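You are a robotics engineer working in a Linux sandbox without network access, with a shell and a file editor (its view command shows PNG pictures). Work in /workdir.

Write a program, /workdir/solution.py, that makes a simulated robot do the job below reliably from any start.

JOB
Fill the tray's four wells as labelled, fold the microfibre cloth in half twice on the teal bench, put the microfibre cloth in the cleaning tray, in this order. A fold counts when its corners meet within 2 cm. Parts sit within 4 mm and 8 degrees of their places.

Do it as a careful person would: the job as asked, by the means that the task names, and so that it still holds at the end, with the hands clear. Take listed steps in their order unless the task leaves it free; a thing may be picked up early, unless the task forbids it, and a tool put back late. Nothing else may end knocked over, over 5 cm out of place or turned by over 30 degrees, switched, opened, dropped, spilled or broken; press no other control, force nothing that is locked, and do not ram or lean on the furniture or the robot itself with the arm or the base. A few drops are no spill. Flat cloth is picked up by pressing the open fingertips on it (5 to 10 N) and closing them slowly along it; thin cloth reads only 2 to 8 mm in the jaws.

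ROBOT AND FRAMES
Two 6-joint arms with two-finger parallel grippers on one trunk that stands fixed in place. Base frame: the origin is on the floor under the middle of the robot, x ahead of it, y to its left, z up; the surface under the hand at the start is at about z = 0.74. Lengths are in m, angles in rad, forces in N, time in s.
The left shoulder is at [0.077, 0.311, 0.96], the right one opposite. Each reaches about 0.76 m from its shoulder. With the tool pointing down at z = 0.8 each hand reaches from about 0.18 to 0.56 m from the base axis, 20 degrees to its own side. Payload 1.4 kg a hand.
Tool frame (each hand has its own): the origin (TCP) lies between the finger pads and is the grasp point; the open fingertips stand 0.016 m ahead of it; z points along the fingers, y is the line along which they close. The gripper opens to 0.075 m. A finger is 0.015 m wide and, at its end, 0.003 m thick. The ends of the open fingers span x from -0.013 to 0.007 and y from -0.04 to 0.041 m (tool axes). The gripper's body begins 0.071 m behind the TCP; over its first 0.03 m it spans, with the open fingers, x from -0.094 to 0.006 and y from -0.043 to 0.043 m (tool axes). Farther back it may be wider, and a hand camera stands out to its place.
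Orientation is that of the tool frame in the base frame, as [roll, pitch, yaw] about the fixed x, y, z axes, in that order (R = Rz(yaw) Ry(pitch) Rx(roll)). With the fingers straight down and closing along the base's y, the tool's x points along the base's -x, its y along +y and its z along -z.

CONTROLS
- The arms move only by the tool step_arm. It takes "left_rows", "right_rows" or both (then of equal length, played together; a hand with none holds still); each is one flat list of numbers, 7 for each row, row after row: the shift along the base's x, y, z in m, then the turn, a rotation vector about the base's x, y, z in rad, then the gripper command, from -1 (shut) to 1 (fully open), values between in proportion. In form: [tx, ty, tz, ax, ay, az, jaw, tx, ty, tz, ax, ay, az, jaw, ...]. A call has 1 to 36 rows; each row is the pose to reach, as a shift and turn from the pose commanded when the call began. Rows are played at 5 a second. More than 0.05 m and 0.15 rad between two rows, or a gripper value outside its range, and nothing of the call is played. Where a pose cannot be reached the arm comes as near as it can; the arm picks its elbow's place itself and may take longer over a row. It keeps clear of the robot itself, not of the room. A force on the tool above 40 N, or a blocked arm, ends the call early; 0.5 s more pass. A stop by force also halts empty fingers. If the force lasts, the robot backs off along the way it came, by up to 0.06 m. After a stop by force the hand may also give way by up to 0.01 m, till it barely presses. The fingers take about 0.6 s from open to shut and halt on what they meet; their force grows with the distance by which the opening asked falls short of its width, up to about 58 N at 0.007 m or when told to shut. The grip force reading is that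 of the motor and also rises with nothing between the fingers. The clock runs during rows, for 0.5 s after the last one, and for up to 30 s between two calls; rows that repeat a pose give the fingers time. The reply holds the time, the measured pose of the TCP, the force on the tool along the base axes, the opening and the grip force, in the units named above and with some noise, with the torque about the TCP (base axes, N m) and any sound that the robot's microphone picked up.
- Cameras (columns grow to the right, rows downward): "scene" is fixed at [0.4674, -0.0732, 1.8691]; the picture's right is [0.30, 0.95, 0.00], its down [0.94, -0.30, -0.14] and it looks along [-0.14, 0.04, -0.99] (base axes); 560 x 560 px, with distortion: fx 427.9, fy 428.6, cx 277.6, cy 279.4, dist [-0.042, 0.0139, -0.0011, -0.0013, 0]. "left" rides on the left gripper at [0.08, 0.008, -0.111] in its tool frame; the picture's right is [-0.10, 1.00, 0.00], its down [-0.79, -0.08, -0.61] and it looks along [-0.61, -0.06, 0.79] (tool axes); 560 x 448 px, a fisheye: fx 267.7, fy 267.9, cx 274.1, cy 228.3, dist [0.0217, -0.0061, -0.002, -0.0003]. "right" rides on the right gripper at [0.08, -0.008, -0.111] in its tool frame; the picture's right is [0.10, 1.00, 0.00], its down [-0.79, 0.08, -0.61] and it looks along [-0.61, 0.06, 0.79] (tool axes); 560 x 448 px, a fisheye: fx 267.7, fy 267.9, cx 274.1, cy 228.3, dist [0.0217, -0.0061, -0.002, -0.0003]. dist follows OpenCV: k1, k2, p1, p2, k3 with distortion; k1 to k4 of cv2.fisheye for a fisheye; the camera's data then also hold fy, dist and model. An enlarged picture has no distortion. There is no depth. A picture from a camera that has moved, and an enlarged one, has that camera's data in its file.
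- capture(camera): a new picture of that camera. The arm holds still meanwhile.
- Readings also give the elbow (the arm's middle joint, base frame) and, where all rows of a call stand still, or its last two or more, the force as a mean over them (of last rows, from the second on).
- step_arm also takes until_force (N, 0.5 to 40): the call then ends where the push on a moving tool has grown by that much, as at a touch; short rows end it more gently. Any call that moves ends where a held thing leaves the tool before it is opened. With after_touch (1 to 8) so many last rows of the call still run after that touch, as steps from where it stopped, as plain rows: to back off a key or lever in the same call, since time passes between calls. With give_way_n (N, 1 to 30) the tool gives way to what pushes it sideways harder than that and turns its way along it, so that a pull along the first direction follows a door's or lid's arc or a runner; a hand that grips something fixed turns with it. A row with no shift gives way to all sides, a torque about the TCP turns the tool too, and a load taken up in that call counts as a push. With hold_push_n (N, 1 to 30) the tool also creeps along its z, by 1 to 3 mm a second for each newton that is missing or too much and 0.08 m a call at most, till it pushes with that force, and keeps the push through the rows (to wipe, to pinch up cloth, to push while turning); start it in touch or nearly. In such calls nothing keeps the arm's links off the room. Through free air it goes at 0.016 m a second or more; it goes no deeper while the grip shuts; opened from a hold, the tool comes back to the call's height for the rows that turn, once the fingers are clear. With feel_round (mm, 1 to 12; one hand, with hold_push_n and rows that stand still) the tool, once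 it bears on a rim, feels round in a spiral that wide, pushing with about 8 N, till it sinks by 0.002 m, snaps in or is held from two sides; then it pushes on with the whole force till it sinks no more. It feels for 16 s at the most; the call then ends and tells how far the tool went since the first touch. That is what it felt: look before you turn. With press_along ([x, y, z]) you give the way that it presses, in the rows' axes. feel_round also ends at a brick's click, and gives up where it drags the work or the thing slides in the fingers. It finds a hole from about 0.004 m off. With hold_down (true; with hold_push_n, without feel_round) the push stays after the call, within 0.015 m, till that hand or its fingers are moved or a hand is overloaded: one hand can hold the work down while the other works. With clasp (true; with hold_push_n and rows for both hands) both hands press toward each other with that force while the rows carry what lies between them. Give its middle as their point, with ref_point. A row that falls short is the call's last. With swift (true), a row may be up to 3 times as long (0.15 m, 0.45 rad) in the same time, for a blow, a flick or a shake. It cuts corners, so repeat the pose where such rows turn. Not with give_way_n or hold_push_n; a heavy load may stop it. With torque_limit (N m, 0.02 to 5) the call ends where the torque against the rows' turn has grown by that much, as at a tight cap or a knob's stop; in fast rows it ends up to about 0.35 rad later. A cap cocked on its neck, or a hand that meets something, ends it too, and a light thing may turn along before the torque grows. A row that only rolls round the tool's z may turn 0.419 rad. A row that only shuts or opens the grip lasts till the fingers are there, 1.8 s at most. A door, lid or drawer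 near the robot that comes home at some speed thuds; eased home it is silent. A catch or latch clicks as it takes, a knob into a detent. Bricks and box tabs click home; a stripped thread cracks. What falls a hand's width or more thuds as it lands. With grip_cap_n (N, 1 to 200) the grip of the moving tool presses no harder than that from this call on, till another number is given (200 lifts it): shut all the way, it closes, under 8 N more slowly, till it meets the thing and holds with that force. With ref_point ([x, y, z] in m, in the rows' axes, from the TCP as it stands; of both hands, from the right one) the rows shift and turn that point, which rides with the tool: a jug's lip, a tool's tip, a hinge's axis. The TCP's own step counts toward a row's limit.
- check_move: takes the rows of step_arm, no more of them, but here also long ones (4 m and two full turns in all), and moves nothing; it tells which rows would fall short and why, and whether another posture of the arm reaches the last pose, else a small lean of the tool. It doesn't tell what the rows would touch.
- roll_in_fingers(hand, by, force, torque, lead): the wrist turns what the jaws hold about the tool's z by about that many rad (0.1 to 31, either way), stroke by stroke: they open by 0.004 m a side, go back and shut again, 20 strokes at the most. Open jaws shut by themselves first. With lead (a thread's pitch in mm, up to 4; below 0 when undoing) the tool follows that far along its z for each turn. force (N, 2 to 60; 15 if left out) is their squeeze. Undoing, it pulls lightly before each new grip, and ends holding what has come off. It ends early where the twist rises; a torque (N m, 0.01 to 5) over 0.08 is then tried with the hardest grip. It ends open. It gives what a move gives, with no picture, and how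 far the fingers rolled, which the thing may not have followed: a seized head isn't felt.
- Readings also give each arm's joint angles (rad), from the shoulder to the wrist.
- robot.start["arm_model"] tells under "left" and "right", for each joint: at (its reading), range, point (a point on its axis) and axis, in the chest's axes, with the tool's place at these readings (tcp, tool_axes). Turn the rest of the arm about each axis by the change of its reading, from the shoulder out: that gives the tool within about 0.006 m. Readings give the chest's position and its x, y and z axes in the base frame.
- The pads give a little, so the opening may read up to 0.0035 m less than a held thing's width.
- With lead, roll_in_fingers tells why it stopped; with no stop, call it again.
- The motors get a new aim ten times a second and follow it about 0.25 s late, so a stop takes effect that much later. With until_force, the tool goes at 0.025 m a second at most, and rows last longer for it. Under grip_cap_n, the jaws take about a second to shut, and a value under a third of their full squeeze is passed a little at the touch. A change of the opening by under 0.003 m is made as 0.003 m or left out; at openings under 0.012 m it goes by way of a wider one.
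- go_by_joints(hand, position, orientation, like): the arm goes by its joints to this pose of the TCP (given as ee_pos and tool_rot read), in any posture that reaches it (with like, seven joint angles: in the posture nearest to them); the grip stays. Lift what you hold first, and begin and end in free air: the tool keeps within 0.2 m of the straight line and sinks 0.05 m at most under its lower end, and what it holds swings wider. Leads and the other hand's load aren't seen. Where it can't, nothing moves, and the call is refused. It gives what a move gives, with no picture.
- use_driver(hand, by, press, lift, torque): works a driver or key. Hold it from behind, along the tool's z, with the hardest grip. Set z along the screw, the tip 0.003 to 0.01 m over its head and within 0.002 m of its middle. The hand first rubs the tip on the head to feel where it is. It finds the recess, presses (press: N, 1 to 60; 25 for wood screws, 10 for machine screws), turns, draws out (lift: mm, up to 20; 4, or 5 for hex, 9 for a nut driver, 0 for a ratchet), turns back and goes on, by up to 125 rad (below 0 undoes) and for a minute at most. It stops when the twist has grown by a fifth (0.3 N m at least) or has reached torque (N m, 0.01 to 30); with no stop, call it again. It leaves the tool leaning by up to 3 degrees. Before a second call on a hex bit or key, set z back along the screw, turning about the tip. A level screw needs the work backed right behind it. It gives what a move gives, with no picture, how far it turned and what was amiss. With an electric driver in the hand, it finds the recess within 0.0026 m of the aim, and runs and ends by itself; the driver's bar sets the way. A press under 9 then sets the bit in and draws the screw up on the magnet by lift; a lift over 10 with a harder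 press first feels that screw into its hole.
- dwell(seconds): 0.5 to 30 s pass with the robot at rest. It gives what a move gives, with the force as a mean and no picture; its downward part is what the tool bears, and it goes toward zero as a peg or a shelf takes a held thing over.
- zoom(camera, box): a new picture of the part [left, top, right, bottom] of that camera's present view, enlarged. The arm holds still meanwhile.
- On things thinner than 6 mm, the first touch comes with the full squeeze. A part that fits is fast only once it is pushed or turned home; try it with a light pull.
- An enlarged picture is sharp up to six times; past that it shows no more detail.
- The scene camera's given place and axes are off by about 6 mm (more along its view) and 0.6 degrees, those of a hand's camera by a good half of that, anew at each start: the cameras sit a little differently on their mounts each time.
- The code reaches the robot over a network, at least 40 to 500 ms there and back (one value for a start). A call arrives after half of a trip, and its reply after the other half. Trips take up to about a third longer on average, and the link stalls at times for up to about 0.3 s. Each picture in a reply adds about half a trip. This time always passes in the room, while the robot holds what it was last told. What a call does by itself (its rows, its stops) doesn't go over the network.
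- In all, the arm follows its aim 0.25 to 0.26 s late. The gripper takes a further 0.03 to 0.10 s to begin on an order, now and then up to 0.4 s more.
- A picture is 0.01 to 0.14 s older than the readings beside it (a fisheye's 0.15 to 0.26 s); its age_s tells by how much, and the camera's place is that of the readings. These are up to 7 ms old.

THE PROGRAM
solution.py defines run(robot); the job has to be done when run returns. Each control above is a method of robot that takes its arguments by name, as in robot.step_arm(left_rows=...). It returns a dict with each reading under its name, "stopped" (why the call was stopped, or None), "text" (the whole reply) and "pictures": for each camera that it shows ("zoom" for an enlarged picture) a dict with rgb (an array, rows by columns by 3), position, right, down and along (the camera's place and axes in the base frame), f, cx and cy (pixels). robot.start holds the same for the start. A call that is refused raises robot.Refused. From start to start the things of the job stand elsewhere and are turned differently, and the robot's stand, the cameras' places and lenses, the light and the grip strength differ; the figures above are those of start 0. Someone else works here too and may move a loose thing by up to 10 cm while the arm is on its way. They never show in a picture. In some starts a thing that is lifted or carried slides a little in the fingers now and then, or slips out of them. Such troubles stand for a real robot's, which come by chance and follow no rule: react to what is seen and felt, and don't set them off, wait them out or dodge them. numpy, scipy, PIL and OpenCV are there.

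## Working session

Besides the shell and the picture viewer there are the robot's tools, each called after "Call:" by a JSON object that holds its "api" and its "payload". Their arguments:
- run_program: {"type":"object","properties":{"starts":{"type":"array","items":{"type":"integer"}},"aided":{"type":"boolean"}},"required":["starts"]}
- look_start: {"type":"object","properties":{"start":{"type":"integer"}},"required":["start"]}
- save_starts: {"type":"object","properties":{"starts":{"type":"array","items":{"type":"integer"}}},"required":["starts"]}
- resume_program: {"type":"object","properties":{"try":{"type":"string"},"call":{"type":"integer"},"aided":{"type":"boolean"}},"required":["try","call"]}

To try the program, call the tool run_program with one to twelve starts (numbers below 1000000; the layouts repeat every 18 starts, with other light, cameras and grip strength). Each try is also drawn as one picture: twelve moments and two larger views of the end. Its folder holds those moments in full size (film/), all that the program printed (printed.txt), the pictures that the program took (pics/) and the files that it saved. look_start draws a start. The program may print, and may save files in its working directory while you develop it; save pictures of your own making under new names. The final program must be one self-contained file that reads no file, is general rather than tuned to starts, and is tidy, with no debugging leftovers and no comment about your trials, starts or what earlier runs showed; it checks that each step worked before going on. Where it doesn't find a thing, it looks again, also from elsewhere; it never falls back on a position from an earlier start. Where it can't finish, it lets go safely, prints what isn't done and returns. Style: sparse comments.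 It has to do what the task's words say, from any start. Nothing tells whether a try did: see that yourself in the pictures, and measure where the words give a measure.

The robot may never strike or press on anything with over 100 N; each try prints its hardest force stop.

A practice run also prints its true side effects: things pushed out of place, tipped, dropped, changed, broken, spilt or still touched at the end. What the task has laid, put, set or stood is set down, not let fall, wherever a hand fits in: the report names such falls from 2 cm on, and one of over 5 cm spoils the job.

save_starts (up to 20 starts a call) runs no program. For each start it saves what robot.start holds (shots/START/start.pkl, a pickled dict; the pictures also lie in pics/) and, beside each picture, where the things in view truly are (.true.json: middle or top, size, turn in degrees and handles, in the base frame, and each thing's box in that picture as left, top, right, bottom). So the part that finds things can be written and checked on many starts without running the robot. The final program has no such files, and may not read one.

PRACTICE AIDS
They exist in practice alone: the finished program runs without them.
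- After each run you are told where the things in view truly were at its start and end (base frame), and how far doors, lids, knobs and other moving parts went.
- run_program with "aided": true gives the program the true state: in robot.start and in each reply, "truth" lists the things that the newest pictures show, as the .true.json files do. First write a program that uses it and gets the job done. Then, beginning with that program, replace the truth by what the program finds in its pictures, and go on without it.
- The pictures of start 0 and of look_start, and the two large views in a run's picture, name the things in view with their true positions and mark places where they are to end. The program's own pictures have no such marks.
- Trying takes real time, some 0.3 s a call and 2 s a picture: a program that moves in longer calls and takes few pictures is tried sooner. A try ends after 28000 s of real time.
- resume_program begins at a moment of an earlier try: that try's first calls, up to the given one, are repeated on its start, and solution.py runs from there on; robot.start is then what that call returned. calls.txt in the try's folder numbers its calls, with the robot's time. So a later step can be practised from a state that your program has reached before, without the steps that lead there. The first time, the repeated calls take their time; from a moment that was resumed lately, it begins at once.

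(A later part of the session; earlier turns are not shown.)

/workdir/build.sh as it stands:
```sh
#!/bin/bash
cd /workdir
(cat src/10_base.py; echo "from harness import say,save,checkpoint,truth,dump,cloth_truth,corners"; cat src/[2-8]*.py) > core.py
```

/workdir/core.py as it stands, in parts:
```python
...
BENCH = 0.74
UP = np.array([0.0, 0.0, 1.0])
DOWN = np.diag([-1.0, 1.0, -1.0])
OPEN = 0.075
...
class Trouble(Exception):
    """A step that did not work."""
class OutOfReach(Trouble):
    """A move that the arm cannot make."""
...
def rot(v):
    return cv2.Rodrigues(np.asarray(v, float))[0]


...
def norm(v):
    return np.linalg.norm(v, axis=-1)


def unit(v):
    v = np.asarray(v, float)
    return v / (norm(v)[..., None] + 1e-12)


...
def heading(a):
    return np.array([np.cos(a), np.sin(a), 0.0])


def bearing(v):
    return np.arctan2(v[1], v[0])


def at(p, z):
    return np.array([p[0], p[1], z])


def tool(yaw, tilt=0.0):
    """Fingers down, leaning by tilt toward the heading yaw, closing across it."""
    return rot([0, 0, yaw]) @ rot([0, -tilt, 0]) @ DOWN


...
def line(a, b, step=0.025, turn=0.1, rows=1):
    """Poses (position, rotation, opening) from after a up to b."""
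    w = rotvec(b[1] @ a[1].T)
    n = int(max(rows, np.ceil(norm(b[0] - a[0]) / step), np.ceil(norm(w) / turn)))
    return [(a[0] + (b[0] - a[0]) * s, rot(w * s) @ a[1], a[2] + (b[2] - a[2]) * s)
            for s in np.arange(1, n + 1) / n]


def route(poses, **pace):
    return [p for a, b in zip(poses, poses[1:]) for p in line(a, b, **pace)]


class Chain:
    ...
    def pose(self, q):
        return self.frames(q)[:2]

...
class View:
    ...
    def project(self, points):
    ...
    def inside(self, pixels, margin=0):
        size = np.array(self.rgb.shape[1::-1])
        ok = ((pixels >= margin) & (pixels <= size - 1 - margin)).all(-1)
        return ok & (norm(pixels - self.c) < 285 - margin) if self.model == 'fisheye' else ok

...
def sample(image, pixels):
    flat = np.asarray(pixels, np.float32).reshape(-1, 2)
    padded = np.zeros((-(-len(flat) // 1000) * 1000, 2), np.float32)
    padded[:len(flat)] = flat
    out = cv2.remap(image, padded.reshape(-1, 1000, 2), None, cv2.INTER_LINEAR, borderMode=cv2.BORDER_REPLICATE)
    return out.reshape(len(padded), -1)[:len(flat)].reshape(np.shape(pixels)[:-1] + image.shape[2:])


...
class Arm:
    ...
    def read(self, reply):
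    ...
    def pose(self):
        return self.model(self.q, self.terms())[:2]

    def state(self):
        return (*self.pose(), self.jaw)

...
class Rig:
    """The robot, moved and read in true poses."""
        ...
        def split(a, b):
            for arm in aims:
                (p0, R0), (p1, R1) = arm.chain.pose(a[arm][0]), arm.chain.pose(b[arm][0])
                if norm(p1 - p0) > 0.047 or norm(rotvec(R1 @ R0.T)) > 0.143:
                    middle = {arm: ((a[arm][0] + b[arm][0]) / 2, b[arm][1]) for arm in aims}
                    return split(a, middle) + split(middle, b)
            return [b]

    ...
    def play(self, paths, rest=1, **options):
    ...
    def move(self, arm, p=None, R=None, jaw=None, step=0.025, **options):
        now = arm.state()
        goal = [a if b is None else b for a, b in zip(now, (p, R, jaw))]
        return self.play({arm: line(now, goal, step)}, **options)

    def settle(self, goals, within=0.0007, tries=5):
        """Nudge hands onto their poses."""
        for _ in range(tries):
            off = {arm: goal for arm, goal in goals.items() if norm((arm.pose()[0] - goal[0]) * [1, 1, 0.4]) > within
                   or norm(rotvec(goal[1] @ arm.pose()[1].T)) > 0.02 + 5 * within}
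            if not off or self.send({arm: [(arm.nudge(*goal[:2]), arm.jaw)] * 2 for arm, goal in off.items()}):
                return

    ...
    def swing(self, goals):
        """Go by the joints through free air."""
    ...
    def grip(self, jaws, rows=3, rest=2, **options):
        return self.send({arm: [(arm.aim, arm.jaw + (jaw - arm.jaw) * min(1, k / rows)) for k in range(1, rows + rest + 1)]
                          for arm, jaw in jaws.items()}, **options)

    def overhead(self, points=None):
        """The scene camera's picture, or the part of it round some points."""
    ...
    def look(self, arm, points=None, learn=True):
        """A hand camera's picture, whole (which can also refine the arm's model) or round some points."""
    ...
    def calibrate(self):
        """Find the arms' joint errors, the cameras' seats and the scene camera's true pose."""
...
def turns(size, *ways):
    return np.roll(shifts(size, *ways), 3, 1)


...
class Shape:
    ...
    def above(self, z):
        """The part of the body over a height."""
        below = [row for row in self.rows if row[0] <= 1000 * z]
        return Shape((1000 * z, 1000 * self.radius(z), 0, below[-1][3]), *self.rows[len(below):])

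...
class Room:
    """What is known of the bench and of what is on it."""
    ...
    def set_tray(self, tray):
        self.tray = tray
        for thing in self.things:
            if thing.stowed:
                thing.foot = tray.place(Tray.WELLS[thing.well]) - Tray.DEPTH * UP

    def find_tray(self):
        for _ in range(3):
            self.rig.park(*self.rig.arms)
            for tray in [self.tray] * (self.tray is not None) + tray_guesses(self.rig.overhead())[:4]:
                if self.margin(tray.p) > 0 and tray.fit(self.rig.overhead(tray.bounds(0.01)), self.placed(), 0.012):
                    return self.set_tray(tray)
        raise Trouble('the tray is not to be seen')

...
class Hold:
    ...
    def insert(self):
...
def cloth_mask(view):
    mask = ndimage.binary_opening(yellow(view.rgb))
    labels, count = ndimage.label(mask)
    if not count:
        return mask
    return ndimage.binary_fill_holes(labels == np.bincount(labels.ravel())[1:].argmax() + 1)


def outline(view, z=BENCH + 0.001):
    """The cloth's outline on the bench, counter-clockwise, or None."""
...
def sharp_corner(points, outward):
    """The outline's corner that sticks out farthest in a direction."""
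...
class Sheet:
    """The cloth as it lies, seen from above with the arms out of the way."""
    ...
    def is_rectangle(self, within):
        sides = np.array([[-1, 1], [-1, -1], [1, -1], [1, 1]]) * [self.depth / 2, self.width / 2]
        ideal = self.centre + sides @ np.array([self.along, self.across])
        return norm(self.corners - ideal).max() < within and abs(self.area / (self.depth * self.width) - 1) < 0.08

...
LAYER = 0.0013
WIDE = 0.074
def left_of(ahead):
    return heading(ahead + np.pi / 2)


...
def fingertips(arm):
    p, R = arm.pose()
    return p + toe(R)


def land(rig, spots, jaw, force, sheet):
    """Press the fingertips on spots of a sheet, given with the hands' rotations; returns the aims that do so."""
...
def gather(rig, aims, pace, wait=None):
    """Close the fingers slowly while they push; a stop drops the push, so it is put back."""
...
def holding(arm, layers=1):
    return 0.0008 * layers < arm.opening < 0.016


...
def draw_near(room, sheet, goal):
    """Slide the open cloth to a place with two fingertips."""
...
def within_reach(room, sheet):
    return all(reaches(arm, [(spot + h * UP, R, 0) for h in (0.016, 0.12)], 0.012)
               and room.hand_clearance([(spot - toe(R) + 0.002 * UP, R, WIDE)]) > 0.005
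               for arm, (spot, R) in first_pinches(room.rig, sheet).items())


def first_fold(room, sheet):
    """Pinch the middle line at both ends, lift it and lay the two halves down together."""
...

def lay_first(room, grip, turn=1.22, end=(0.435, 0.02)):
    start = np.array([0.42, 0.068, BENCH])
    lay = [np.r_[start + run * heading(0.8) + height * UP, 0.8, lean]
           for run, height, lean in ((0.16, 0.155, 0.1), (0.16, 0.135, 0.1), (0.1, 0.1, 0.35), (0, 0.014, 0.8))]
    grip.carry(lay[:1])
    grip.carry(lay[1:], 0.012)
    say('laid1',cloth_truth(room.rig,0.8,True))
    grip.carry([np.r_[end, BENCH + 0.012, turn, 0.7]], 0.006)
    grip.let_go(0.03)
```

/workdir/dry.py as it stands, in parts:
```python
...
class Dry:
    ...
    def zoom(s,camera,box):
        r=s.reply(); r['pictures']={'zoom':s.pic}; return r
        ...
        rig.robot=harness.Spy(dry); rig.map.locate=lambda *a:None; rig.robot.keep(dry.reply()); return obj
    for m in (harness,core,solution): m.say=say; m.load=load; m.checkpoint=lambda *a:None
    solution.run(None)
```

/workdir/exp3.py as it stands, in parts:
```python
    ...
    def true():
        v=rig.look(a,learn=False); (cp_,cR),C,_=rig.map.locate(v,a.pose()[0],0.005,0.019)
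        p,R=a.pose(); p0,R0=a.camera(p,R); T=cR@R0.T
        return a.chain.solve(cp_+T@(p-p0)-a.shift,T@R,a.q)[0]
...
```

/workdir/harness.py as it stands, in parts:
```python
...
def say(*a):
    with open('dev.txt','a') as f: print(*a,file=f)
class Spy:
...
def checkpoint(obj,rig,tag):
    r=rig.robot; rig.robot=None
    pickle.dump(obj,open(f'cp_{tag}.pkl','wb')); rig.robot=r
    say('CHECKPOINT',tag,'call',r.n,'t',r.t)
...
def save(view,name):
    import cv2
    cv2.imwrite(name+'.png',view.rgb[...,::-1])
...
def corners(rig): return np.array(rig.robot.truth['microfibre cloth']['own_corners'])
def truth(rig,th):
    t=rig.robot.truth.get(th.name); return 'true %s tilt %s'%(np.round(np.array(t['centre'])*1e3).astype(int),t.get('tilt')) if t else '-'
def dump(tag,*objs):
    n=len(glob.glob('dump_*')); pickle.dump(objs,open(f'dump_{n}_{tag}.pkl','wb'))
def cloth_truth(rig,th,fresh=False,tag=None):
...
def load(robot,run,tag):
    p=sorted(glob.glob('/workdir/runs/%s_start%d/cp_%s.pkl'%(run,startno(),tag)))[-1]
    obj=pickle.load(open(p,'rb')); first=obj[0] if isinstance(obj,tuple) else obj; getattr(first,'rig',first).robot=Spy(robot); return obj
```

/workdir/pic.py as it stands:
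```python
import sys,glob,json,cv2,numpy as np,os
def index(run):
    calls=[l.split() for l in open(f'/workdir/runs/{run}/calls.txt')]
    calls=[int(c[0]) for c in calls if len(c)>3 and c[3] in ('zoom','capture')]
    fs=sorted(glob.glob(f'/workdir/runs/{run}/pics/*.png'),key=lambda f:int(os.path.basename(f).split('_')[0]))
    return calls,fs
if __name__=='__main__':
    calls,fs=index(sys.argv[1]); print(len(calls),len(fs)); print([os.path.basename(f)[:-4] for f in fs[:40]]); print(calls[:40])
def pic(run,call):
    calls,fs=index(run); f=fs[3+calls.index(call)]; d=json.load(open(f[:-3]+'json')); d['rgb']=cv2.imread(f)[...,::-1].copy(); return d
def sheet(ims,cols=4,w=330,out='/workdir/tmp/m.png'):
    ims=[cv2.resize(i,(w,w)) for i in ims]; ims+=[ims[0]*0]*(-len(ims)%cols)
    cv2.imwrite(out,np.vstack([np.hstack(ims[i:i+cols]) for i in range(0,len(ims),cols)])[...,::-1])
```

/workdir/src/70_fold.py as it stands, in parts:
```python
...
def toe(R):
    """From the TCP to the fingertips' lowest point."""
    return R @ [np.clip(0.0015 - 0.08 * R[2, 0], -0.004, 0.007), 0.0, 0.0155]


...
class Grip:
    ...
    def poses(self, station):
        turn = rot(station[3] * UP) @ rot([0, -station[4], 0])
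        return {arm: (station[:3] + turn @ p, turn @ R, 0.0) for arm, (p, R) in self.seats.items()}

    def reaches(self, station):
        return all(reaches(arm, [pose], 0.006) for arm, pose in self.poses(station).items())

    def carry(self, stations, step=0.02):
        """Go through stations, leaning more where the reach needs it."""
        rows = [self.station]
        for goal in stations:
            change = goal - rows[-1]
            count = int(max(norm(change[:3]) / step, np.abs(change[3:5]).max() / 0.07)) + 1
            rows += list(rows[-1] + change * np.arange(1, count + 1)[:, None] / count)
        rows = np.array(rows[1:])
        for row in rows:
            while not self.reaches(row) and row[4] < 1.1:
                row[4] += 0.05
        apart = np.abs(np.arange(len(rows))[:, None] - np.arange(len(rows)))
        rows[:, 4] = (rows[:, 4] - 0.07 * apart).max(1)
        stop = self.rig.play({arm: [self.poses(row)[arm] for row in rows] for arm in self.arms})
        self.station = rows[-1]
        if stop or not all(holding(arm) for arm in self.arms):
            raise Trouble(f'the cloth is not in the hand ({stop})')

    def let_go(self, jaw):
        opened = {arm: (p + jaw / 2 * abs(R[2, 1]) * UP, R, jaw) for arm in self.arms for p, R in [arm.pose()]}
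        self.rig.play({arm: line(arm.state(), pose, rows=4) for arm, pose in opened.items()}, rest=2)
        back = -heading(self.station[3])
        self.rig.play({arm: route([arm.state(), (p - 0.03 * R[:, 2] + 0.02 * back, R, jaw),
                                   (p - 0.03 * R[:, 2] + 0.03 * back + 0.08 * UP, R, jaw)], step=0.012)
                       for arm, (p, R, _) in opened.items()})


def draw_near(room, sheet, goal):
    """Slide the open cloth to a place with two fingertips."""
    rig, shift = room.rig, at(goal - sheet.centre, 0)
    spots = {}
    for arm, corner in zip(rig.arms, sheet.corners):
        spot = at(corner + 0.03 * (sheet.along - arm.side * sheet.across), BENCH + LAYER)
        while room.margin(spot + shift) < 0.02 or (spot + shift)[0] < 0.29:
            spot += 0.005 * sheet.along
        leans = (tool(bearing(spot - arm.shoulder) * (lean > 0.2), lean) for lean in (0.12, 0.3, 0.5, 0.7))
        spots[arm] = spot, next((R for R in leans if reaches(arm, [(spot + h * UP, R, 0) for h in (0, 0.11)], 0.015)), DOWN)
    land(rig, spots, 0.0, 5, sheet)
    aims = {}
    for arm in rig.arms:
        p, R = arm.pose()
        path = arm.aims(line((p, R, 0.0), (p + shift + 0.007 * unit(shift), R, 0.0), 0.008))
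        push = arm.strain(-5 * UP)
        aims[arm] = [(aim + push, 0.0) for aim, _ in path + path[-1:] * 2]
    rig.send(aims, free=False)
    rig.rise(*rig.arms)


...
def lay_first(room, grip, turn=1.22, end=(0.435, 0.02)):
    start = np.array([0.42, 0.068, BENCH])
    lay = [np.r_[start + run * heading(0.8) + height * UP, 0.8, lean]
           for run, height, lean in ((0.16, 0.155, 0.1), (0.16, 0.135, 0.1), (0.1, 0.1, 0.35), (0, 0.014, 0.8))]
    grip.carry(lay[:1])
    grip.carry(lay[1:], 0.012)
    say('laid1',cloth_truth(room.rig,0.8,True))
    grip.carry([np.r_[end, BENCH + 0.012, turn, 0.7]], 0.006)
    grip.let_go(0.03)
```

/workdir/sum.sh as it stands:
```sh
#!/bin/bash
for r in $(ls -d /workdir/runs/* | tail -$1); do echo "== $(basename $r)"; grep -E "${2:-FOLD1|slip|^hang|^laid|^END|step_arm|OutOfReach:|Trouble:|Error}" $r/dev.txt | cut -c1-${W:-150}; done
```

```bash
cd /workdir; python - <<'EOF'
s=open('src/70_fold.py').read()
s=s.replace("""    grip.carry([np.r_[end, BENCH + 0.012, turn, 0.7]], 0.006)
""","""    grip.swerve(np.r_[end, BENCH + 0.012], turn)
""")
s=s.replace("""        self.station = rows[-1]
        if stop or not""","""        self.station = rows[-1]
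        self.check(stop)

    def swerve(self, middle, ahead):
        \"\"\"Draw the edge round to a new middle and heading while the hands keep their own.\"\"\"
        paths = {arm: [] for arm in self.arms}
        for arm, (p, R, _) in self.poses(self.station).items():
            tips = p + toe(R) - self.station[:3]
            for s in np.arange(1, 21) / 20:
                turned = rot(s * (ahead - self.station[3]) * UP) @ tips
                paths[arm].append((p + s * (middle - self.station[:3]) + turned - tips, R, 0.0))
        self.check(self.rig.play(paths))

    def check(self, stop):
        if stop or not""")
s=s.replace("""        leans = (tool(bearing(spot - arm.shoulder) * (lean > 0.2), lean) for lean in (0.12, 0.3, 0.5, 0.7))
        spots[arm] = spot, next((R for R in leans if reaches(arm, [(spot + h * UP, R, 0) for h in (0, 0.11)], 0.015)), DOWN)""",
"""        leans = [tool(bearing(spot - arm.shoulder), lean) for lean in (0.12, 0.3, 0.5, 0.7)]
        spots[arm] = spot, next((R for R in leans if reaches(arm, [(spot + h * UP, R, 0) for h in (0.015, 0.11)], 0.015)), leans[-1])""")
open('src/70_fold.py','w').write(s)
EOF
./build.sh; for s in 236 238 240 241 245 247 249; do echo == $s; python dry.py 142_start$s scene 1 2>&1 | cut -c1-200 | grep -E "^sheet|Reach|Error|Trouble|^strip" | head -5; done
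```

```text
== 236
sheet [388.   0. 741.] [315. 306.  10.  97.] True tray [ 350. -315.  740.]
strip [388.   0. 741.] [306. 315.  99.  97.] True max  0 pairs  0  0 along [0 0 0 0] across [0 0 0 0] up [1 1 1 1] mid [330  80]
== 238
sheet [447. 115. 741.] [316. 308.   0.  97.] True tray [ 349. -215.  740.]
strip [447. 115. 741.] [308. 316.  90.  97.] True max  0 pairs  0  0 along [0 0 0 0] across [0 0 0 0] up [1 1 1 1] mid [330  80]
== 240
sheet [552.  -2. 741.] [315. 309.   7.  97.] True tray [ 501. -315.  740.]
sheet [552.  -2. 741.] [315. 309.   7.  97.] True tray [ 501. -315.  740.]
sheet [552.  -2. 741.] [315. 309.   7.  97.] True tray [ 501. -315.  740.]
    raise OutOfReach(f'the {arm.name} hand cannot reach {np.round(p, 2)}')
core.OutOfReach: the right hand cannot reach [ 0.57 -0.13  0.85]
== 241
sheet [515.  46. 741.] [317. 308.   8.  98.] True tray [ 450. -266.  740.]
sheet [515.  46. 741.] [317. 308.   8.  98.] True tray [ 450. -266.  740.]
sheet [515.  46. 741.] [317. 308.   8.  98.] True tray [ 450. -266.  740.]
    raise OutOfReach(f'the {arm.name} hand cannot reach {np.round(p, 2)}')
core.OutOfReach: the right hand cannot reach [ 0.53 -0.08  0.85]
== 245
sheet [397. 103. 741.] [313. 307.   1.  97.] True tray [ 351. -215.  740.]
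strip [397. 103. 741.] [307. 313.  90.  97.] True max  0 pairs  0  0 along [0 0 0 0] across [0 0 0 0] up [1 1 1 1] mid [330  80]
== 247
sheet [448.  63. 741.] [316. 308.   7.  97.] True tray [ 452. -265.  740.]
strip [448.  63. 741.] [308. 316.  97.  97.] True max  0 pairs  0  0 along [0 0 0 0] across [0 0 0 0] up [1 1 1 1] mid [330  80]
== 249
sheet [501. -41. 741.] [317. 306.  11.  96.] True tray [ 449. -368.  740.]
strip [501. -41. 741.] [306. 317. 102.  96.] True max  0 pairs  0  0 along [0 0 0 0] across [0 0 0 0] up [1 1 1 1] mid [330  80]
```

Call:
{"api": "resume_program", "payload": {"try": "142_start236", "call": 286, "aided": true}}

```text
start 236: the program ran to its end; ended at 665 s after 23 calls; force stops 0; side effects: none; picture: runs/143_start236/film.png
truly, at the start (base frame, m): air blower middle [0.344, 0.215, 0.792], turned -28.0 degrees; screen cleaner middle [0.293, 0.291, 0.794], turned 150.0 degrees; dust brush middle [0.243, 0.389, 0.781], turned -7.0 degrees; swab tube middle [0.242, 0.263, 0.779], turned -93.0 degrees; microfibre cloth middle [0.389, 0.001, 0.742], its own corners [[0.207, 0.129, 0.741], [0.257, -0.179, 0.741], [0.571, -0.124, 0.741], [0.519, 0.177, 0.741]], 99% lying open; teal bench top [0.498, -0.325, 0.74], turned -90.0 degrees; tray top [0.313, -0.315, 0.744], turned -90.0 degrees; cleaning tray middle [0.35, -0.315, 0.754], turned -90.0 degrees
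truly, at the end (base frame, m): air blower middle [0.459, -0.243, 0.796], turned -89.0 degrees; screen cleaner middle [0.459, -0.3, 0.798], turned 15.0 degrees; dust brush middle [0.46, -0.352, 0.785], turned 178.0 degrees; swab tube middle [0.459, -0.395, 0.783], turned -169.0 degrees; microfibre cloth middle [0.453, 0.064, 0.743], its own corners [[0.327, 0.182, 0.741], [0.6, 0.06, 0.741], [0.625, 0.083, 0.755], [0.328, 0.179, 0.743]], 47% lying open; teal bench top [0.498, -0.325, 0.74], turned -90.0 degrees; tray top [0.313, -0.315, 0.744], turned -90.0 degrees; white phone middle [0.283, -0.59, 0.745], turned -90.0 degrees; bridge bar middle [0.214, -0.715, 0.745], turned -90.0 degrees; thumb nut middle [0.27, -0.715, 0.747], turned 0.0 degrees; thumb nut middle [0.328, -0.715, 0.747], turned 0.0 degrees; green pad middle [0.423, -0.55, 0.744], turned 0.0 degrees; pressure plate middle [0.283, -0.84, 0.748], turned -90.0 degrees; cleaning tray middle [0.35, -0.315, 0.754], turned -90.0 degrees
```

Call:
{"api": "resume_program", "payload": {"try": "142_start240", "call": 245, "aided": true}}

```text
start 240: the program ran to its end; ended at 573 s after 41 calls; force stops 0; side effects: none; picture: runs/144_start240/film.png
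truly, at the start (base frame, m): air blower middle [0.38, 0.306, 0.792], turned -129.0 degrees; screen cleaner middle [0.459, 0.304, 0.794], turned 128.0 degrees; dust brush middle [0.71, 0.327, 0.781], turned -9.0 degrees; swab tube middle [0.42, 0.187, 0.779], turned -81.0 degrees; microfibre cloth middle [0.552, 0.0, 0.742], its own corners [[0.376, 0.137, 0.741], [0.412, -0.174, 0.741], [0.728, -0.134, 0.741], [0.69, 0.169, 0.741]], 99% lying open; teal bench top [0.648, -0.325, 0.74], turned -90.0 degrees; tray top [0.463, -0.315, 0.744], turned -90.0 degrees; cleaning tray middle [0.5, -0.315, 0.754], turned -90.0 degrees
truly, at the end (base frame, m): air blower middle [0.609, -0.242, 0.796], turned 143.0 degrees; screen cleaner middle [0.609, -0.3, 0.798], turned 36.0 degrees; dust brush middle [0.609, -0.352, 0.785], turned -130.0 degrees; swab tube middle [0.61, -0.395, 0.783], turned -142.0 degrees; microfibre cloth middle [0.45, 0.066, 0.742], its own corners [[0.323, 0.184, 0.741], [0.623, 0.081, 0.741], [0.626, 0.083, 0.743], [0.324, 0.181, 0.743]], 47% lying open; teal bench top [0.648, -0.325, 0.74], turned -90.0 degrees; tray top [0.463, -0.315, 0.744], turned -90.0 degrees; bridge bar middle [0.364, -0.715, 0.745], turned -90.0 degrees; white phone middle [0.433, -0.59, 0.745], turned -90.0 degrees; thumb nut middle [0.42, -0.715, 0.747], turned 0.0 degrees
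```

```bash
cd /workdir; W=220 ./sum.sh 2 "."
```

```text
== 143_start236
sheet [389.   0. 741.] [317. 309.  10.  98.] True tray [ 350. -315.  740.]
landed [ 0.6 -0.4  1.4] [-1.  -0.1  0.7]
   [10 step_arm t=619.7] ['stopped in row 18 (right hand): the held thing left the tool; the commanded pose is now the measured one']
pinched 2.8 2.8
CHECKPOINT h1 call 12 t 626.1
laid1 max 318 pairs  4 35 along [  5 -20   9   5] across [ 156 -146 -162  152] up [ 1  1 14  3] mid [498 154]
strip [454.  67. 741.] [142. 312.  72.  45.] True max 314 pairs  3 36 along [  9 -22   7   6] across [ 153 -144 -161  151] up [ 1  1 15  3] mid [470 126]
CHECKPOINT f1 call 23 t 663.9
== 144_start240
sheet [552.  -1. 741.] [318. 309.   7.  98.] True tray [ 501. -315.  740.]
landed [-1.7  1.1  0.7] [-0.5  0.8  0.5]
sheet [453.  -2. 741.] [317. 315.   6. 100.] True tray [ 501. -315.  740.]
landed [-0.7 -0.1  0.2] [0.9 0.6 0.4]
   [28 step_arm t=528.0] ['stopped in row 15 (left hand): the held thing left the tool; the commanded pose is now the measured one']
pinched 2.8 3.1
CHECKPOINT h1 call 30 t 534.8
laid1 max 321 pairs  5  4 along [ 0 -3  0  3] across [ 161 -158 -161  157] up [1 1 3 2] mid [506 156]
strip [450.  68. 741.] [138. 318.  70.  46.] True max 319 pairs  3  4 along [-2  1  4 -4] across [ 160 -158 -160  158] up [1 1 3 3] mid [474 132]
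CHECKPOINT f1 call 41 t 572.6
```

```bash
cd /workdir; ls runs/143_start236/pics | sort -n | tr '\n' ' '; python - <<'EOF'
import cv2,glob,os,numpy as np
from pic import sheet
ims=[]
for r in ('143_start236','144_start240'):
    fs=sorted(glob.glob(f'runs/{r}/pics/*zoom.png'),key=lambda f:int(os.path.basename(f).split('_')[0]))
    ims+=[cv2.imread(f)[...,::-1] for f in fs[-4:]]
sheet(ims,4,380)
EOF
```

```text
331_scene.json 331_scene.png 332_zoom.json 332_zoom.png 334_left.json 334_left.png 335_right.json 335_right.png 338_zoom.json 338_zoom.png 346_zoom.json 346_zoom.png 354_scene.json 354_scene.png 355_zoom.json 355_zoom.png 
```

View /workdir/tmp/m.png

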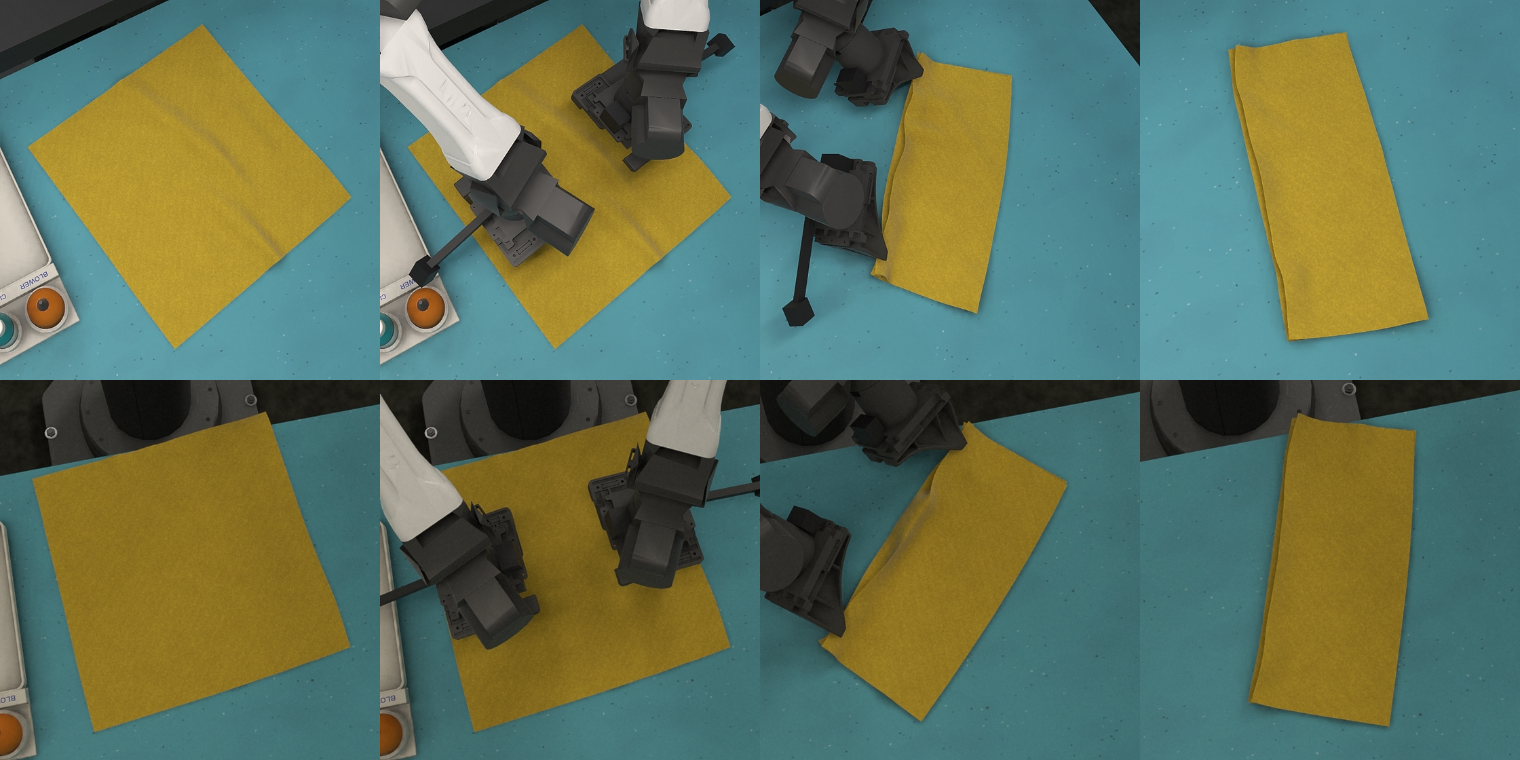

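```bash
cd /workdir; cat > solution.py <<'EOF'
import sys; sys.path.insert(0,'/workdir')
from core import *
from harness import *
def hang(grip,tag):
    rig=grip.rig; cloth_truth(rig,0,True); C=corners(rig); m=np.mean([fingertips(a) for a in rig.arms],axis=0); D=np.round((C-at(m,BENCH))@rot(grip.station[3]*UP)*1e3).astype(int)
    say(tag,'lean %.2f h %.0f'%(grip.station[4],(m[2]-BENCH)*1e3),'along',D[:,0],'across',D[:,1],'up',D[:,2])
@guarded
def run(robot):
    room,grip=load(robot,'14[34]','h1'); rig=room.rig; hang(grip,'lifted')
    start = np.array([0.42, 0.068, BENCH])
    lay = [np.r_[start + run * heading(0.8) + height * UP, 0.8, lean]
           for run, height, lean in ((0.16, 0.155, 0.1), (0.16, 0.135, 0.1), (0.13,0.117,0.22),(0.1, 0.1, 0.35),(0.05,0.057,0.57), (0, 0.014, 0.8))]
    for k in lay:
        grip.carry([k],0.012); hang(grip,'key')
EOF
```

```text
(no output)
```

Call:
{"api": "resume_program", "payload": {"try": "143_start236", "call": 298, "aided": true}}

```text
start 236: the program ran to its end; ended at 651 s after 13 calls; force stops 0; side effects: ct cloth is still touched; picture: runs/145_start236/film.png
truly, at the start (base frame, m): air blower middle [0.344, 0.215, 0.792], turned -28.0 degrees; screen cleaner middle [0.293, 0.291, 0.794], turned 150.0 degrees; dust brush middle [0.243, 0.389, 0.781], turned -7.0 degrees; swab tube middle [0.242, 0.263, 0.779], turned -93.0 degrees; microfibre cloth middle [0.389, 0.001, 0.742], its own corners [[0.207, 0.129, 0.741], [0.257, -0.179, 0.741], [0.571, -0.124, 0.741], [0.519, 0.177, 0.741]], 99% lying open; teal bench top [0.498, -0.325, 0.74], turned -90.0 degrees; tray top [0.313, -0.315, 0.744], turned -90.0 degrees; cleaning tray middle [0.35, -0.315, 0.754], turned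 -90.0 degrees
truly, at the end (base frame, m): air blower middle [0.459, -0.243, 0.796], turned -89.0 degrees; screen cleaner middle [0.459, -0.3, 0.798], turned 15.0 degrees; dust brush middle [0.46, -0.352, 0.785], turned 178.0 degrees; swab tube middle [0.459, -0.395, 0.783], turned -169.0 degrees; microfibre cloth middle [0.461, 0.105, 0.745], its own corners [[0.394, 0.265, 0.741], [0.622, 0.042, 0.741], [0.624, 0.042, 0.743], [0.397, 0.263, 0.743]], 46% lying open; teal bench top [0.498, -0.325, 0.74], turned -90.0 degrees; tray top [0.313, -0.315, 0.744], turned -90.0 degrees; cleaning tray middle [0.35, -0.315, 0.754], turned -90.0 degrees
```

Call:
{"api": "resume_program", "payload": {"try": "144_start240", "call": 275, "aided": true}}

```text
start 240: the program ran to its end; ended at 559 s after 13 calls; force stops 0; side effects: ct cloth is still touched; picture: runs/146_start240/film.png
truly, at the start (base frame, m): air blower middle [0.38, 0.306, 0.792], turned -129.0 degrees; screen cleaner middle [0.459, 0.304, 0.794], turned 128.0 degrees; dust brush middle [0.71, 0.327, 0.781], turned -9.0 degrees; swab tube middle [0.42, 0.187, 0.779], turned -81.0 degrees; microfibre cloth middle [0.552, 0.0, 0.742], its own corners [[0.376, 0.137, 0.741], [0.412, -0.174, 0.741], [0.728, -0.134, 0.741], [0.69, 0.169, 0.741]], 99% lying open; teal bench top [0.648, -0.325, 0.74], turned -90.0 degrees; tray top [0.463, -0.315, 0.744], turned -90.0 degrees; cleaning tray middle [0.5, -0.315, 0.754], turned -90.0 degrees
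truly, at the end (base frame, m): air blower middle [0.609, -0.242, 0.796], turned 143.0 degrees; screen cleaner middle [0.609, -0.3, 0.798], turned 36.0 degrees; dust brush middle [0.609, -0.352, 0.785], turned -130.0 degrees; swab tube middle [0.61, -0.395, 0.783], turned -142.0 degrees; microfibre cloth middle [0.455, 0.103, 0.744], its own corners [[0.393, 0.266, 0.741], [0.615, 0.036, 0.741], [0.617, 0.038, 0.743], [0.395, 0.265, 0.742]], 46% lying open; teal bench top [0.648, -0.325, 0.74], turned -90.0 degrees; tray top [0.463, -0.315, 0.744], turned -90.0 degrees; cleaning tray middle [0.499, -0.315, 0.754], turned -90.0 degrees
```

```bash
cd /workdir; W=220 ./sum.sh 2 "."
```

```text
== 145_start236
lifted lean 0.00 h 147 along [-5 -6  2  3] across [ 161 -155 -157  157] up [21 16 17 21]
key lean 0.75 h 157 along [  0 -11   9  11] across [ 152 -154 -163  149] up [24 38 45 30]
key lean 0.75 h 139 along [ -1 -12   6  10] across [ 152 -154 -163  149] up [ 6 18 25 12]
key lean 0.62 h 119 along [ 11 -11  12  30] across [ 149 -150 -158  151] up [1 1 1 1]
key lean 0.50 h 97 along [54 29 43 61] across [ 156 -161 -162  154] up [1 1 2 1]
key lean 0.57 h 57 along [102  85  98 105] across [ 157 -162 -162  153] up [1 1 2 2]
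key lean 0.80 h 18 along [123 122 124 124] across [ 159 -160 -161  156] up [1 1 3 3]
== 146_start240
lifted lean 0.00 h 144 along [-9 -7 -5  2] across [ 161 -156 -156  157] up [16 12 12 17]
key lean 0.75 h 157 along [ 1  1 11 10] across [ 156 -157 -159  150] up [28 30 33 32]
key lean 0.75 h 127 along [-3  4 22 13] across [ 154 -152 -151  157] up [ 6  1  1 13]
key lean 0.57 h 124 along [39 -6 11 40] across [ 151 -163 -165  150] up [1 3 5 1]
key lean 0.45 h 104 along [61 23 39 62] across [ 152 -164 -165  151] up [1 1 1 2]
key lean 0.57 h 53 along [104  81  95 104] across [ 157 -160 -158  157] up [1 1 2 3]
key lean 0.80 h 12 along [126 116 119 127] across [ 157 -163 -163  154] up [1 1 3 2]
```

```bash
cd /workdir; python - <<'EOF'
import glob,json,numpy as np
for s in range(18):
    f=glob.glob(f'shots/{s}/pics/*scene.true.json')[0]; T=json.load(open(f)); T=T if isinstance(T,list) else T.get('things',T)
    d={t['name']:t for t in T}
    P=lambda n: np.round(np.array(d[n].get('centre',d[n].get('middle')))[:2]*1e3).astype(int).tolist() if n in d else None
    print(s,P('cleaning tray'),'cloth',P('microfibre cloth'),[P(n) for n in ('air blower','screen cleaner','dust brush','swab tube')])
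EOF
```

```text
0 [450, -365] cloth [491, -45] [[460, 302], [413, 219], [685, 184], [502, 137]]
1 [450, -265] cloth [521, 56] [[397, 367], [509, 387], [598, 407], [481, 241]]
2 [350, -315] cloth [389, 1] [[344, 215], [293, 291], [243, 389], [242, 263]]
3 [500, -315] cloth [541, -17] [[483, 302], [521, 185], [583, 190], [464, 189]]
4 [350, -215] cloth [447, 114] [[396, 413], [246, 412], [322, 306], [263, 275]]
5 [450, -265] cloth [510, 41] [[613, 305], [427, 417], [452, 228], [479, 302]]
6 [500, -315] cloth [552, 0] [[380, 306], [459, 304], [710, 327], [420, 187]]
7 [450, -265] cloth [516, 47] [[564, 321], [615, 390], [346, 227], [361, 297]]
8 [350, -215] cloth [428, 105] [[382, 440], [410, 370], [308, 456], [241, 297]]
9 [450, -265] cloth [496, 52] [[417, 229], [470, 336], [492, 400], [318, 214]]
10 [350, -265] cloth [441, 57] [[205, 399], [426, 351], [328, 337], [248, 232]]
11 [350, -215] cloth [398, 103] [[444, 444], [265, 491], [248, 429], [235, 329]]
12 [500, -315] cloth [565, 3] [[650, 352], [367, 382], [416, 292], [402, 221]]
13 [450, -265] cloth [448, 62] [[428, 336], [496, 273], [635, 372], [427, 242]]
14 [450, -365] cloth [489, -41] [[584, 350], [354, 275], [619, 184], [491, 250]]
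15 [450, -365] cloth [502, -39] [[669, 266], [451, 274], [303, 259], [464, 150]]
16 [450, -265] cloth [442, 31] [[402, 338], [625, 379], [343, 364], [423, 247]]
17 [450, -265] cloth [494, 62] [[561, 263], [400, 379], [323, 400], [275, 219]]
```

```bash
cd /workdir; python - <<'EOF'
s=open('src/70_fold.py').read()
i=s.index("def lay_first")
s=s[:i]+'''def lay_first(room, grip):
    end = np.array([0.405, max(0.04, room.tray.p[1] + 0.295), BENCH])
    end[0] -= 0.5 * (end[1] - 0.04)
    lay = [np.r_[end + run * heading(0.8) + height * UP, 0.8, 0.65]
           for run, height in ((0.2, 0.155), (0.195, 0.128), (0.12, 0.103), (0, 0.014))]
    grip.carry(lay[:1])
    grip.carry(lay[1:], 0.012)
    say('laid1',cloth_truth(room.rig,0.8,True))
    grip.swerve(np.array([end[0] + 0.035, end[1] - 0.04, BENCH + 0.012]), 1.22)
    grip.let_go(0.03)


def flat(ahead):
    """The left hand on its side, to close on an edge that runs along the heading ahead."""
    return rot(ahead * UP) @ rot([-1.05, 0, 0]) @ DOWN


def blade(p, R, jaw):
    """The pose that has the lower finger's leading corner at a point."""
    return p - R @ [0.008, jaw / 2, 0.017], R, jaw


def open_edge(rig, strip):
    """The strip's open edge as the scene camera shows it, from its left corner to its right."""
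    view = rig.overhead(strip.frame); save(view,'edge%d'%rig.robot.n)
    points = outline(view, BENCH + 0.002)
    if points is None:
        raise Trouble('the cloth is not to be seen')
    ends = [sharp_corner(points, strip.along + 0.7 * side * strip.across) for side in (1, -1)]
    first, last = (norm(points - end).argmin() for end in ends)
    return np.vstack([ends[0], np.roll(points, -last, 0)[:(first - last) % len(points)][::-1], ends[1]])


def edge_heights(rig, edge, tag=None):
    """The open edge in space: where the left camera sees the cloth begin, along the scene camera's lines of sight."""
    middle = edge[len(edge) // 2]
    view = rig.look(rig.left, edge[norm(edge - middle) < 0.075] + 0.012 * UP)
    if tag: save(view,tag)
    grey, mask = view.rgb.astype(np.float32).mean(2), cloth_mask(view)
    mask &= grey > 0.35 * np.median(grey[mask])
    heights = np.arange(-0.006, 0.06, 0.0005)
    sight = rig.scene.p - edge
    lines = edge[:, None] + (sight / sight[:, 2:])[:, None] * heights[:, None]
    seen = sample(mask.astype(np.float32), view.project(lines)) > 0.5
    first = np.where(view.inside(view.project(edge), 3) & seen.any(1), seen.argmax(1), 12)
    return lines[np.arange(len(edge)), ndimage.median_filter(first, 7)]


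class SecondGrip(Grip):
    """The right hand's pinch on the folded edge and the left hand's clamp on the open one.

    The pinch has drawn a loop into the jaws, so the clamp leads it by that much, at the station's last angle from above.
    """

    LOOP = 0.033

    def __init__(self, rig, ahead, span):
        self.rig, self.arms, self.span = rig, rig.arms, span
        self.turns = [rot(-ahead * UP) @ arm.pose()[1] for arm in rig.arms]
        self.station = np.r_[fingertips(rig.right) + (span / 2 - 0.012) * left_of(ahead), ahead, 0.0, 0.0]

    def poses(self, station):
        middle, (ahead, lean, swing) = station[:3], station[3:]
        left, right = (rot(ahead * UP) @ rot([0, -share * lean, 0]) @ R for share, R in zip((0.3, 1), self.turns))
        half = self.span / 2 * left_of(ahead)
        lead = self.LOOP * (np.cos(swing) * UP - np.sin(swing) * heading(ahead))
        tips = rot(ahead * UP) @ rot([0, -lean, 0]) @ toe(self.turns[1])
        return {self.rig.left: blade(middle + half + lead, left, 0.0), self.rig.right: (middle - half - tips, right, 0.0)}

    def let_go(self, jaw):
        left, right = self.arms
        (p, R), (q, Q) = left.pose(), right.pose()
        tip, out, back = p + R @ [0.008, 0, 0.017], unit(at(-R[:, 2], 0)), -heading(self.station[3])
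        q = q + jaw / 2 * abs(Q[2, 1]) * UP
        self.rig.play({left: line(left.state(), blade(tip, R, 0.016), rows=4), right: line(right.state(), (q, Q, jaw), rows=4)}, rest=2)
        q = q - 0.03 * Q[:, 2] + 0.02 * back
        self.rig.play({left: route([left.state(), blade(tip + 0.035 * out, R, 0.016), blade(tip + 0.05 * out + 0.08 * UP, R, 0.016)], step=0.012),
                       right: route([right.state(), (q, Q, jaw), (q + 0.01 * back + 0.08 * UP, Q, jaw)], step=0.012)})


def lift_fold(room, strip, up=0.06, back=0.03):
    """Pinch the middle of the folded edge and lift it, which raises an arch in the open edge."""
    rig, arm = room.rig, room.rig.right
    spot = at(strip.centre - (strip.depth / 2 - 0.02) * strip.along, BENCH + 2 * LAYER)
    gather(rig, land(rig, {arm: (spot, tool(bearing(strip.along), 0.6))}, WIDE, 9, strip), 0.012)
    say('pinched',round(arm.opening*1e3,1),cloth_truth(rig,bearing(strip.along),True))
    checkpoint((room,strip),rig,'o')
    stop = rig.move(arm, arm.pose()[0] + up * UP - back * strip.along, jaw=0.0, step=0.01)
    if stop or not holding(arm):
        raise Trouble('the fingers missed the cloth')


def clamp_edge(room, strip, side=0.002):
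    rig, arm = room.rig, room.rig.left
    edge = open_edge(rig, strip)
    ahead = bearing(edge[-1] - edge[0])
    say('lifted',cloth_truth(rig,ahead),'K seen',np.round((edge[[0,-1]]-corners(rig)[[3,2]])[:,:2]*1e3).tolist())
    middle = edge[np.abs(norm(edge - edge[0]) - norm(edge - edge[-1])).argmin()]
    rig.swing({arm: (at(middle, 0.82) + 0.1 * left_of(ahead), tool(ahead - np.pi / 2, 0.7), OPEN)})
    rig.look(arm)
    spatial = edge_heights(rig, edge, 'arch')
    dump('edge',edge,spatial,middle,ahead,fingertips(rig.right))
    checkpoint((room,strip),rig,'a')
    near = spatial[norm((spatial - middle)[:, :2]) < 0.004]
    spot = at(near.mean(0) + side * heading(ahead), BENCH + 0.0055)
    turn = ahead
    while not reaches(arm, [blade(spot + z * UP + out * left_of(turn), flat(turn), 0.05) for z in (0, 0.08) for out in (0.04, -0.02)], 0):
        turn += 0.03
        if turn > ahead + 0.9:
            raise OutOfReach('the left hand cannot reach the open edge')
    R, into = flat(turn), -left_of(turn)
    say('ahead %.0f turn %.0f'%(np.degrees(ahead),np.degrees(turn)),'height',np.round((near[:,2].mean()-BENCH)*1e3))
    Z=lambda t: save(rig.look(arm,spot+0.012*UP+np.array([0.04*heading(ahead),-0.04*heading(ahead),0.03*UP])),'z'+t)
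    rig.swing({arm: blade(spot - 0.035 * into + 0.07 * UP, R, 0.05)})
    rig.move(arm, *blade(spot - 0.025 * into + 0.004 * UP, R, 0.05), step=0.015)
    rig.settle({arm: blade(spot - 0.015 * into, R, 0.05)}, 0.001, 3); Z('1')
    rig.move(arm, *blade(spot + 0.016 * into, R, 0.05), step=0.006)
    say('in',np.round((arm.pose()[0]-blade(spot + 0.016 * into, R, 0.05)[0])@rot(ahead*UP)*1e3,1)); Z('2')
    for _ in range(3):
        jaw = arm.opening
        if not rig.play({arm: [blade(spot + 0.016 * into + 0.003 * min(4, k) * UP, R, jaw * max(0, 1 - k / 7))
                               for k in range(1, 10)]}, free=False):
            break
    say('open',*[np.round(a.opening*1e3,1) for a in rig.arms]); Z('3')
    grip = SecondGrip(rig, ahead, strip.depth - 0.039)
    rig.play({a: line(a.state(), pose, 0.01, rows=10) for a, pose in grip.poses(grip.station).items()})
    edge = open_edge(rig, strip); C=corners(rig)
    tip = arm.pose()[0] + arm.pose()[1] @ [0.008, 0, 0.001]
    say('level',cloth_truth(rig,ahead),'lengths true',np.round(norm((C[[3,2]]-tip)[:,:2])*1e3),'seen',np.round(norm((edge[[0,-1]]-tip)[:,:2])*1e3))
    checkpoint((room,strip,grip),rig,'g2')
    return grip


def lay_second(room, grip):
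    end = np.array([0.35, 0.06, BENCH])
    grip.carry([np.r_[at(grip.station, BENCH + 0.15), grip.station[3:]]], 0.015)
    lay = [np.r_[end + run * X + height * UP, 0, lean, swing] for run, height, lean, swing in
           ((0.22, 0.155, 0.1, 0), (0.22, 0.115, 0.1, 0), (0.18, 0.09, 0.28, 0.35), (0.09, 0.045, 0.5, 0.9), (0, 0.012, 0.8, 1.45))]
    grip.carry(lay[:1])
    grip.carry(lay[1:], 0.012)
    say('laid2',cloth_truth(room.rig,0,True,'l'))
    checkpoint((room,grip),room.rig,'l2')
    grip.let_go(0.036)


'''
open('src/70_fold.py','w').write(s)
EOF
./build.sh; cat > dev.py <<'EOF'
import sys; sys.path.insert(0,'/workdir')
from core import *
from harness import *
def plough(rig):
    L=rig.left; rig.overhead()
    todo=sorted([np.array(rig.robot.truth[n]['centre']) for n in ('air blower','screen cleaner','dust brush','swab tube') if n in rig.robot.truth],key=lambda p:-p[1])
    for p in todo:
        if p[1]>0.42 or p[0]<0.27 or p[0]>0.63: continue
        R=tool(0,0.2 if p[0]<0.48 else 0.75); a=np.array([p[0],p[1]-0.06,0.765]); b=np.array([p[0]-0.02,0.49,0.765])
        try:
            rig.swing({L:(a+0.11*UP,R,0.0)}); rig.play({L:route([L.state(),(a,R,0.0),(b,R,0.0),(b+0.11*UP,R,0.0)],step=0.04)},rest=0)
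        except Trouble as e: say(e)
def bare(robot):
    rig=Rig(Spy(robot)); rig.calibrate(); room=Room(rig); room.find_tray(); plough(rig)
    for t in room.things: t.stowed=True
    room.set_tray(room.tray); return room
def tell(tag,s,true=True): say(tag,np.round(s.centre[:2]*1e3),np.round([s.depth*1e3,s.width*1e3,np.degrees(bearing(s.along)),s.area*1e3]),s.is_rectangle(0.015),cloth_truth(s.rig,bearing(s.along)) if true else '')
def fold1(room):
    rig=room.rig
    for _ in range(3):
        s=Sheet(rig); tell('sheet',s,False)
        if within_reach(room,s): break
        draw_near(room,s,np.array([0.45,np.clip(s.centre[1],room.tray.p[1]+0.31,0.08),0]))
    first_fold(room,s)
    s=Sheet(rig,1.22); save(s.view,'strip'); tell('STRIP',s); checkpoint((room,s),rig,'f1'); return s
def fold2(room,s,**k):
    lift_fold(room,s,**k); lay_second(room,clamp_edge(room,s))
    s=Sheet(room.rig); save(s.view,'e'); tell('END',s); checkpoint((room,s),room.rig,'f2'); return s
EOF
cat > solution.py <<'EOF'
import sys; sys.path.insert(0,'/workdir')
from dev import *
@guarded
def run(robot):
    room=load(robot,'144','f1'); s=Sheet(room.rig,1.22); fold2(room,s)
EOF
sed -i 's/for m in (harness,core,solution)/import dev\n    for m in (harness,core,solution,dev)/' dry.py; python dry.py 144_start240 zoom -1 2>&1 | cut -c1-200 | tail -20
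cat > solution.py <<'EOF'
import sys; sys.path.insert(0,'/workdir')
from dev import *
@guarded
def run(robot):
    room=load(robot,'142','full'); fold1(room)
EOF
for s in 236 238 245 247 249; do echo == $s; python dry.py 142_start$s scene 1 2>&1 | cut -c1-200 | grep -E "^sheet|Reach|Error|Trouble|^STRIP" | head -5; done
```

```text
landed [-33.5 -33.8  -2.6]
pinched 4.0 max  0 pairs  0  0 along [0 0 0 0] across [0 0 0 0] up [1 1 1 1] mid [330  80]
lifted max  0 pairs  0  0 along [0 0 0 0] across [0 0 0 0] up [1 1 1 1] mid [330  80] K seen [[-7.0, 103.0], [296.0, 3.0]]
ahead -18 turn -8 height 2.0
in [2.6 2.4 1.6]
open 4.0 4.0
level max  0 pairs  0  0 along [0 0 0 0] across [0 0 0 0] up [1 1 1 1] mid [330  80] lengths true [97. 97.] seen [161. 204.]
laid2 max  0 pairs  0  0 along [0 0 0 0] across [0 0 0 0] up [1 1 1 1] mid [330  80]
END [450.  68.] [318. 138. -21.  46.] True max  0 pairs  0  0 along [0 0 0 0] across [0 0 0 0] up [1 1 1 1] mid [330  80]
== 236
sheet [388.   0.] [315. 306.  10.  97.] True 
STRIP [388.   0.] [306. 315.  99.  97.] True max  0 pairs  0  0 along [0 0 0 0] across [0 0 0 0] up [1 1 1 1] mid [330  80]
== 238
sheet [447. 115.] [316. 308.   0.  97.] True 
STRIP [447. 115.] [308. 316.  90.  97.] True max  0 pairs  0  0 along [0 0 0 0] across [0 0 0 0] up [1 1 1 1] mid [330  80]
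== 245
sheet [397. 103.] [313. 307.   1.  97.] True 
STRIP [397. 103.] [307. 313.  90.  97.] True max  0 pairs  0  0 along [0 0 0 0] across [0 0 0 0] up [1 1 1 1] mid [330  80]
== 247
sheet [448.  63.] [316. 308.   7.  97.] True 
STRIP [448.  63.] [308. 316.  97.  97.] True max  0 pairs  0  0 along [0 0 0 0] across [0 0 0 0] up [1 1 1 1] mid [330  80]
== 249
sheet [501. -41.] [317. 306.  11.  96.] True 
STRIP [501. -41.] [306. 317. 102.  96.] True max  0 pairs  0  0 along [0 0 0 0] across [0 0 0 0] up [1 1 1 1] mid [330  80]
```

```bash
cd /workdir; cat > solution.py <<'EOF'
import sys; sys.path.insert(0,'/workdir')
from dev import *
@guarded
def run(robot):
    room=bare(robot); fold2(room,fold1(room))
EOF
```

```text
(no output)
```

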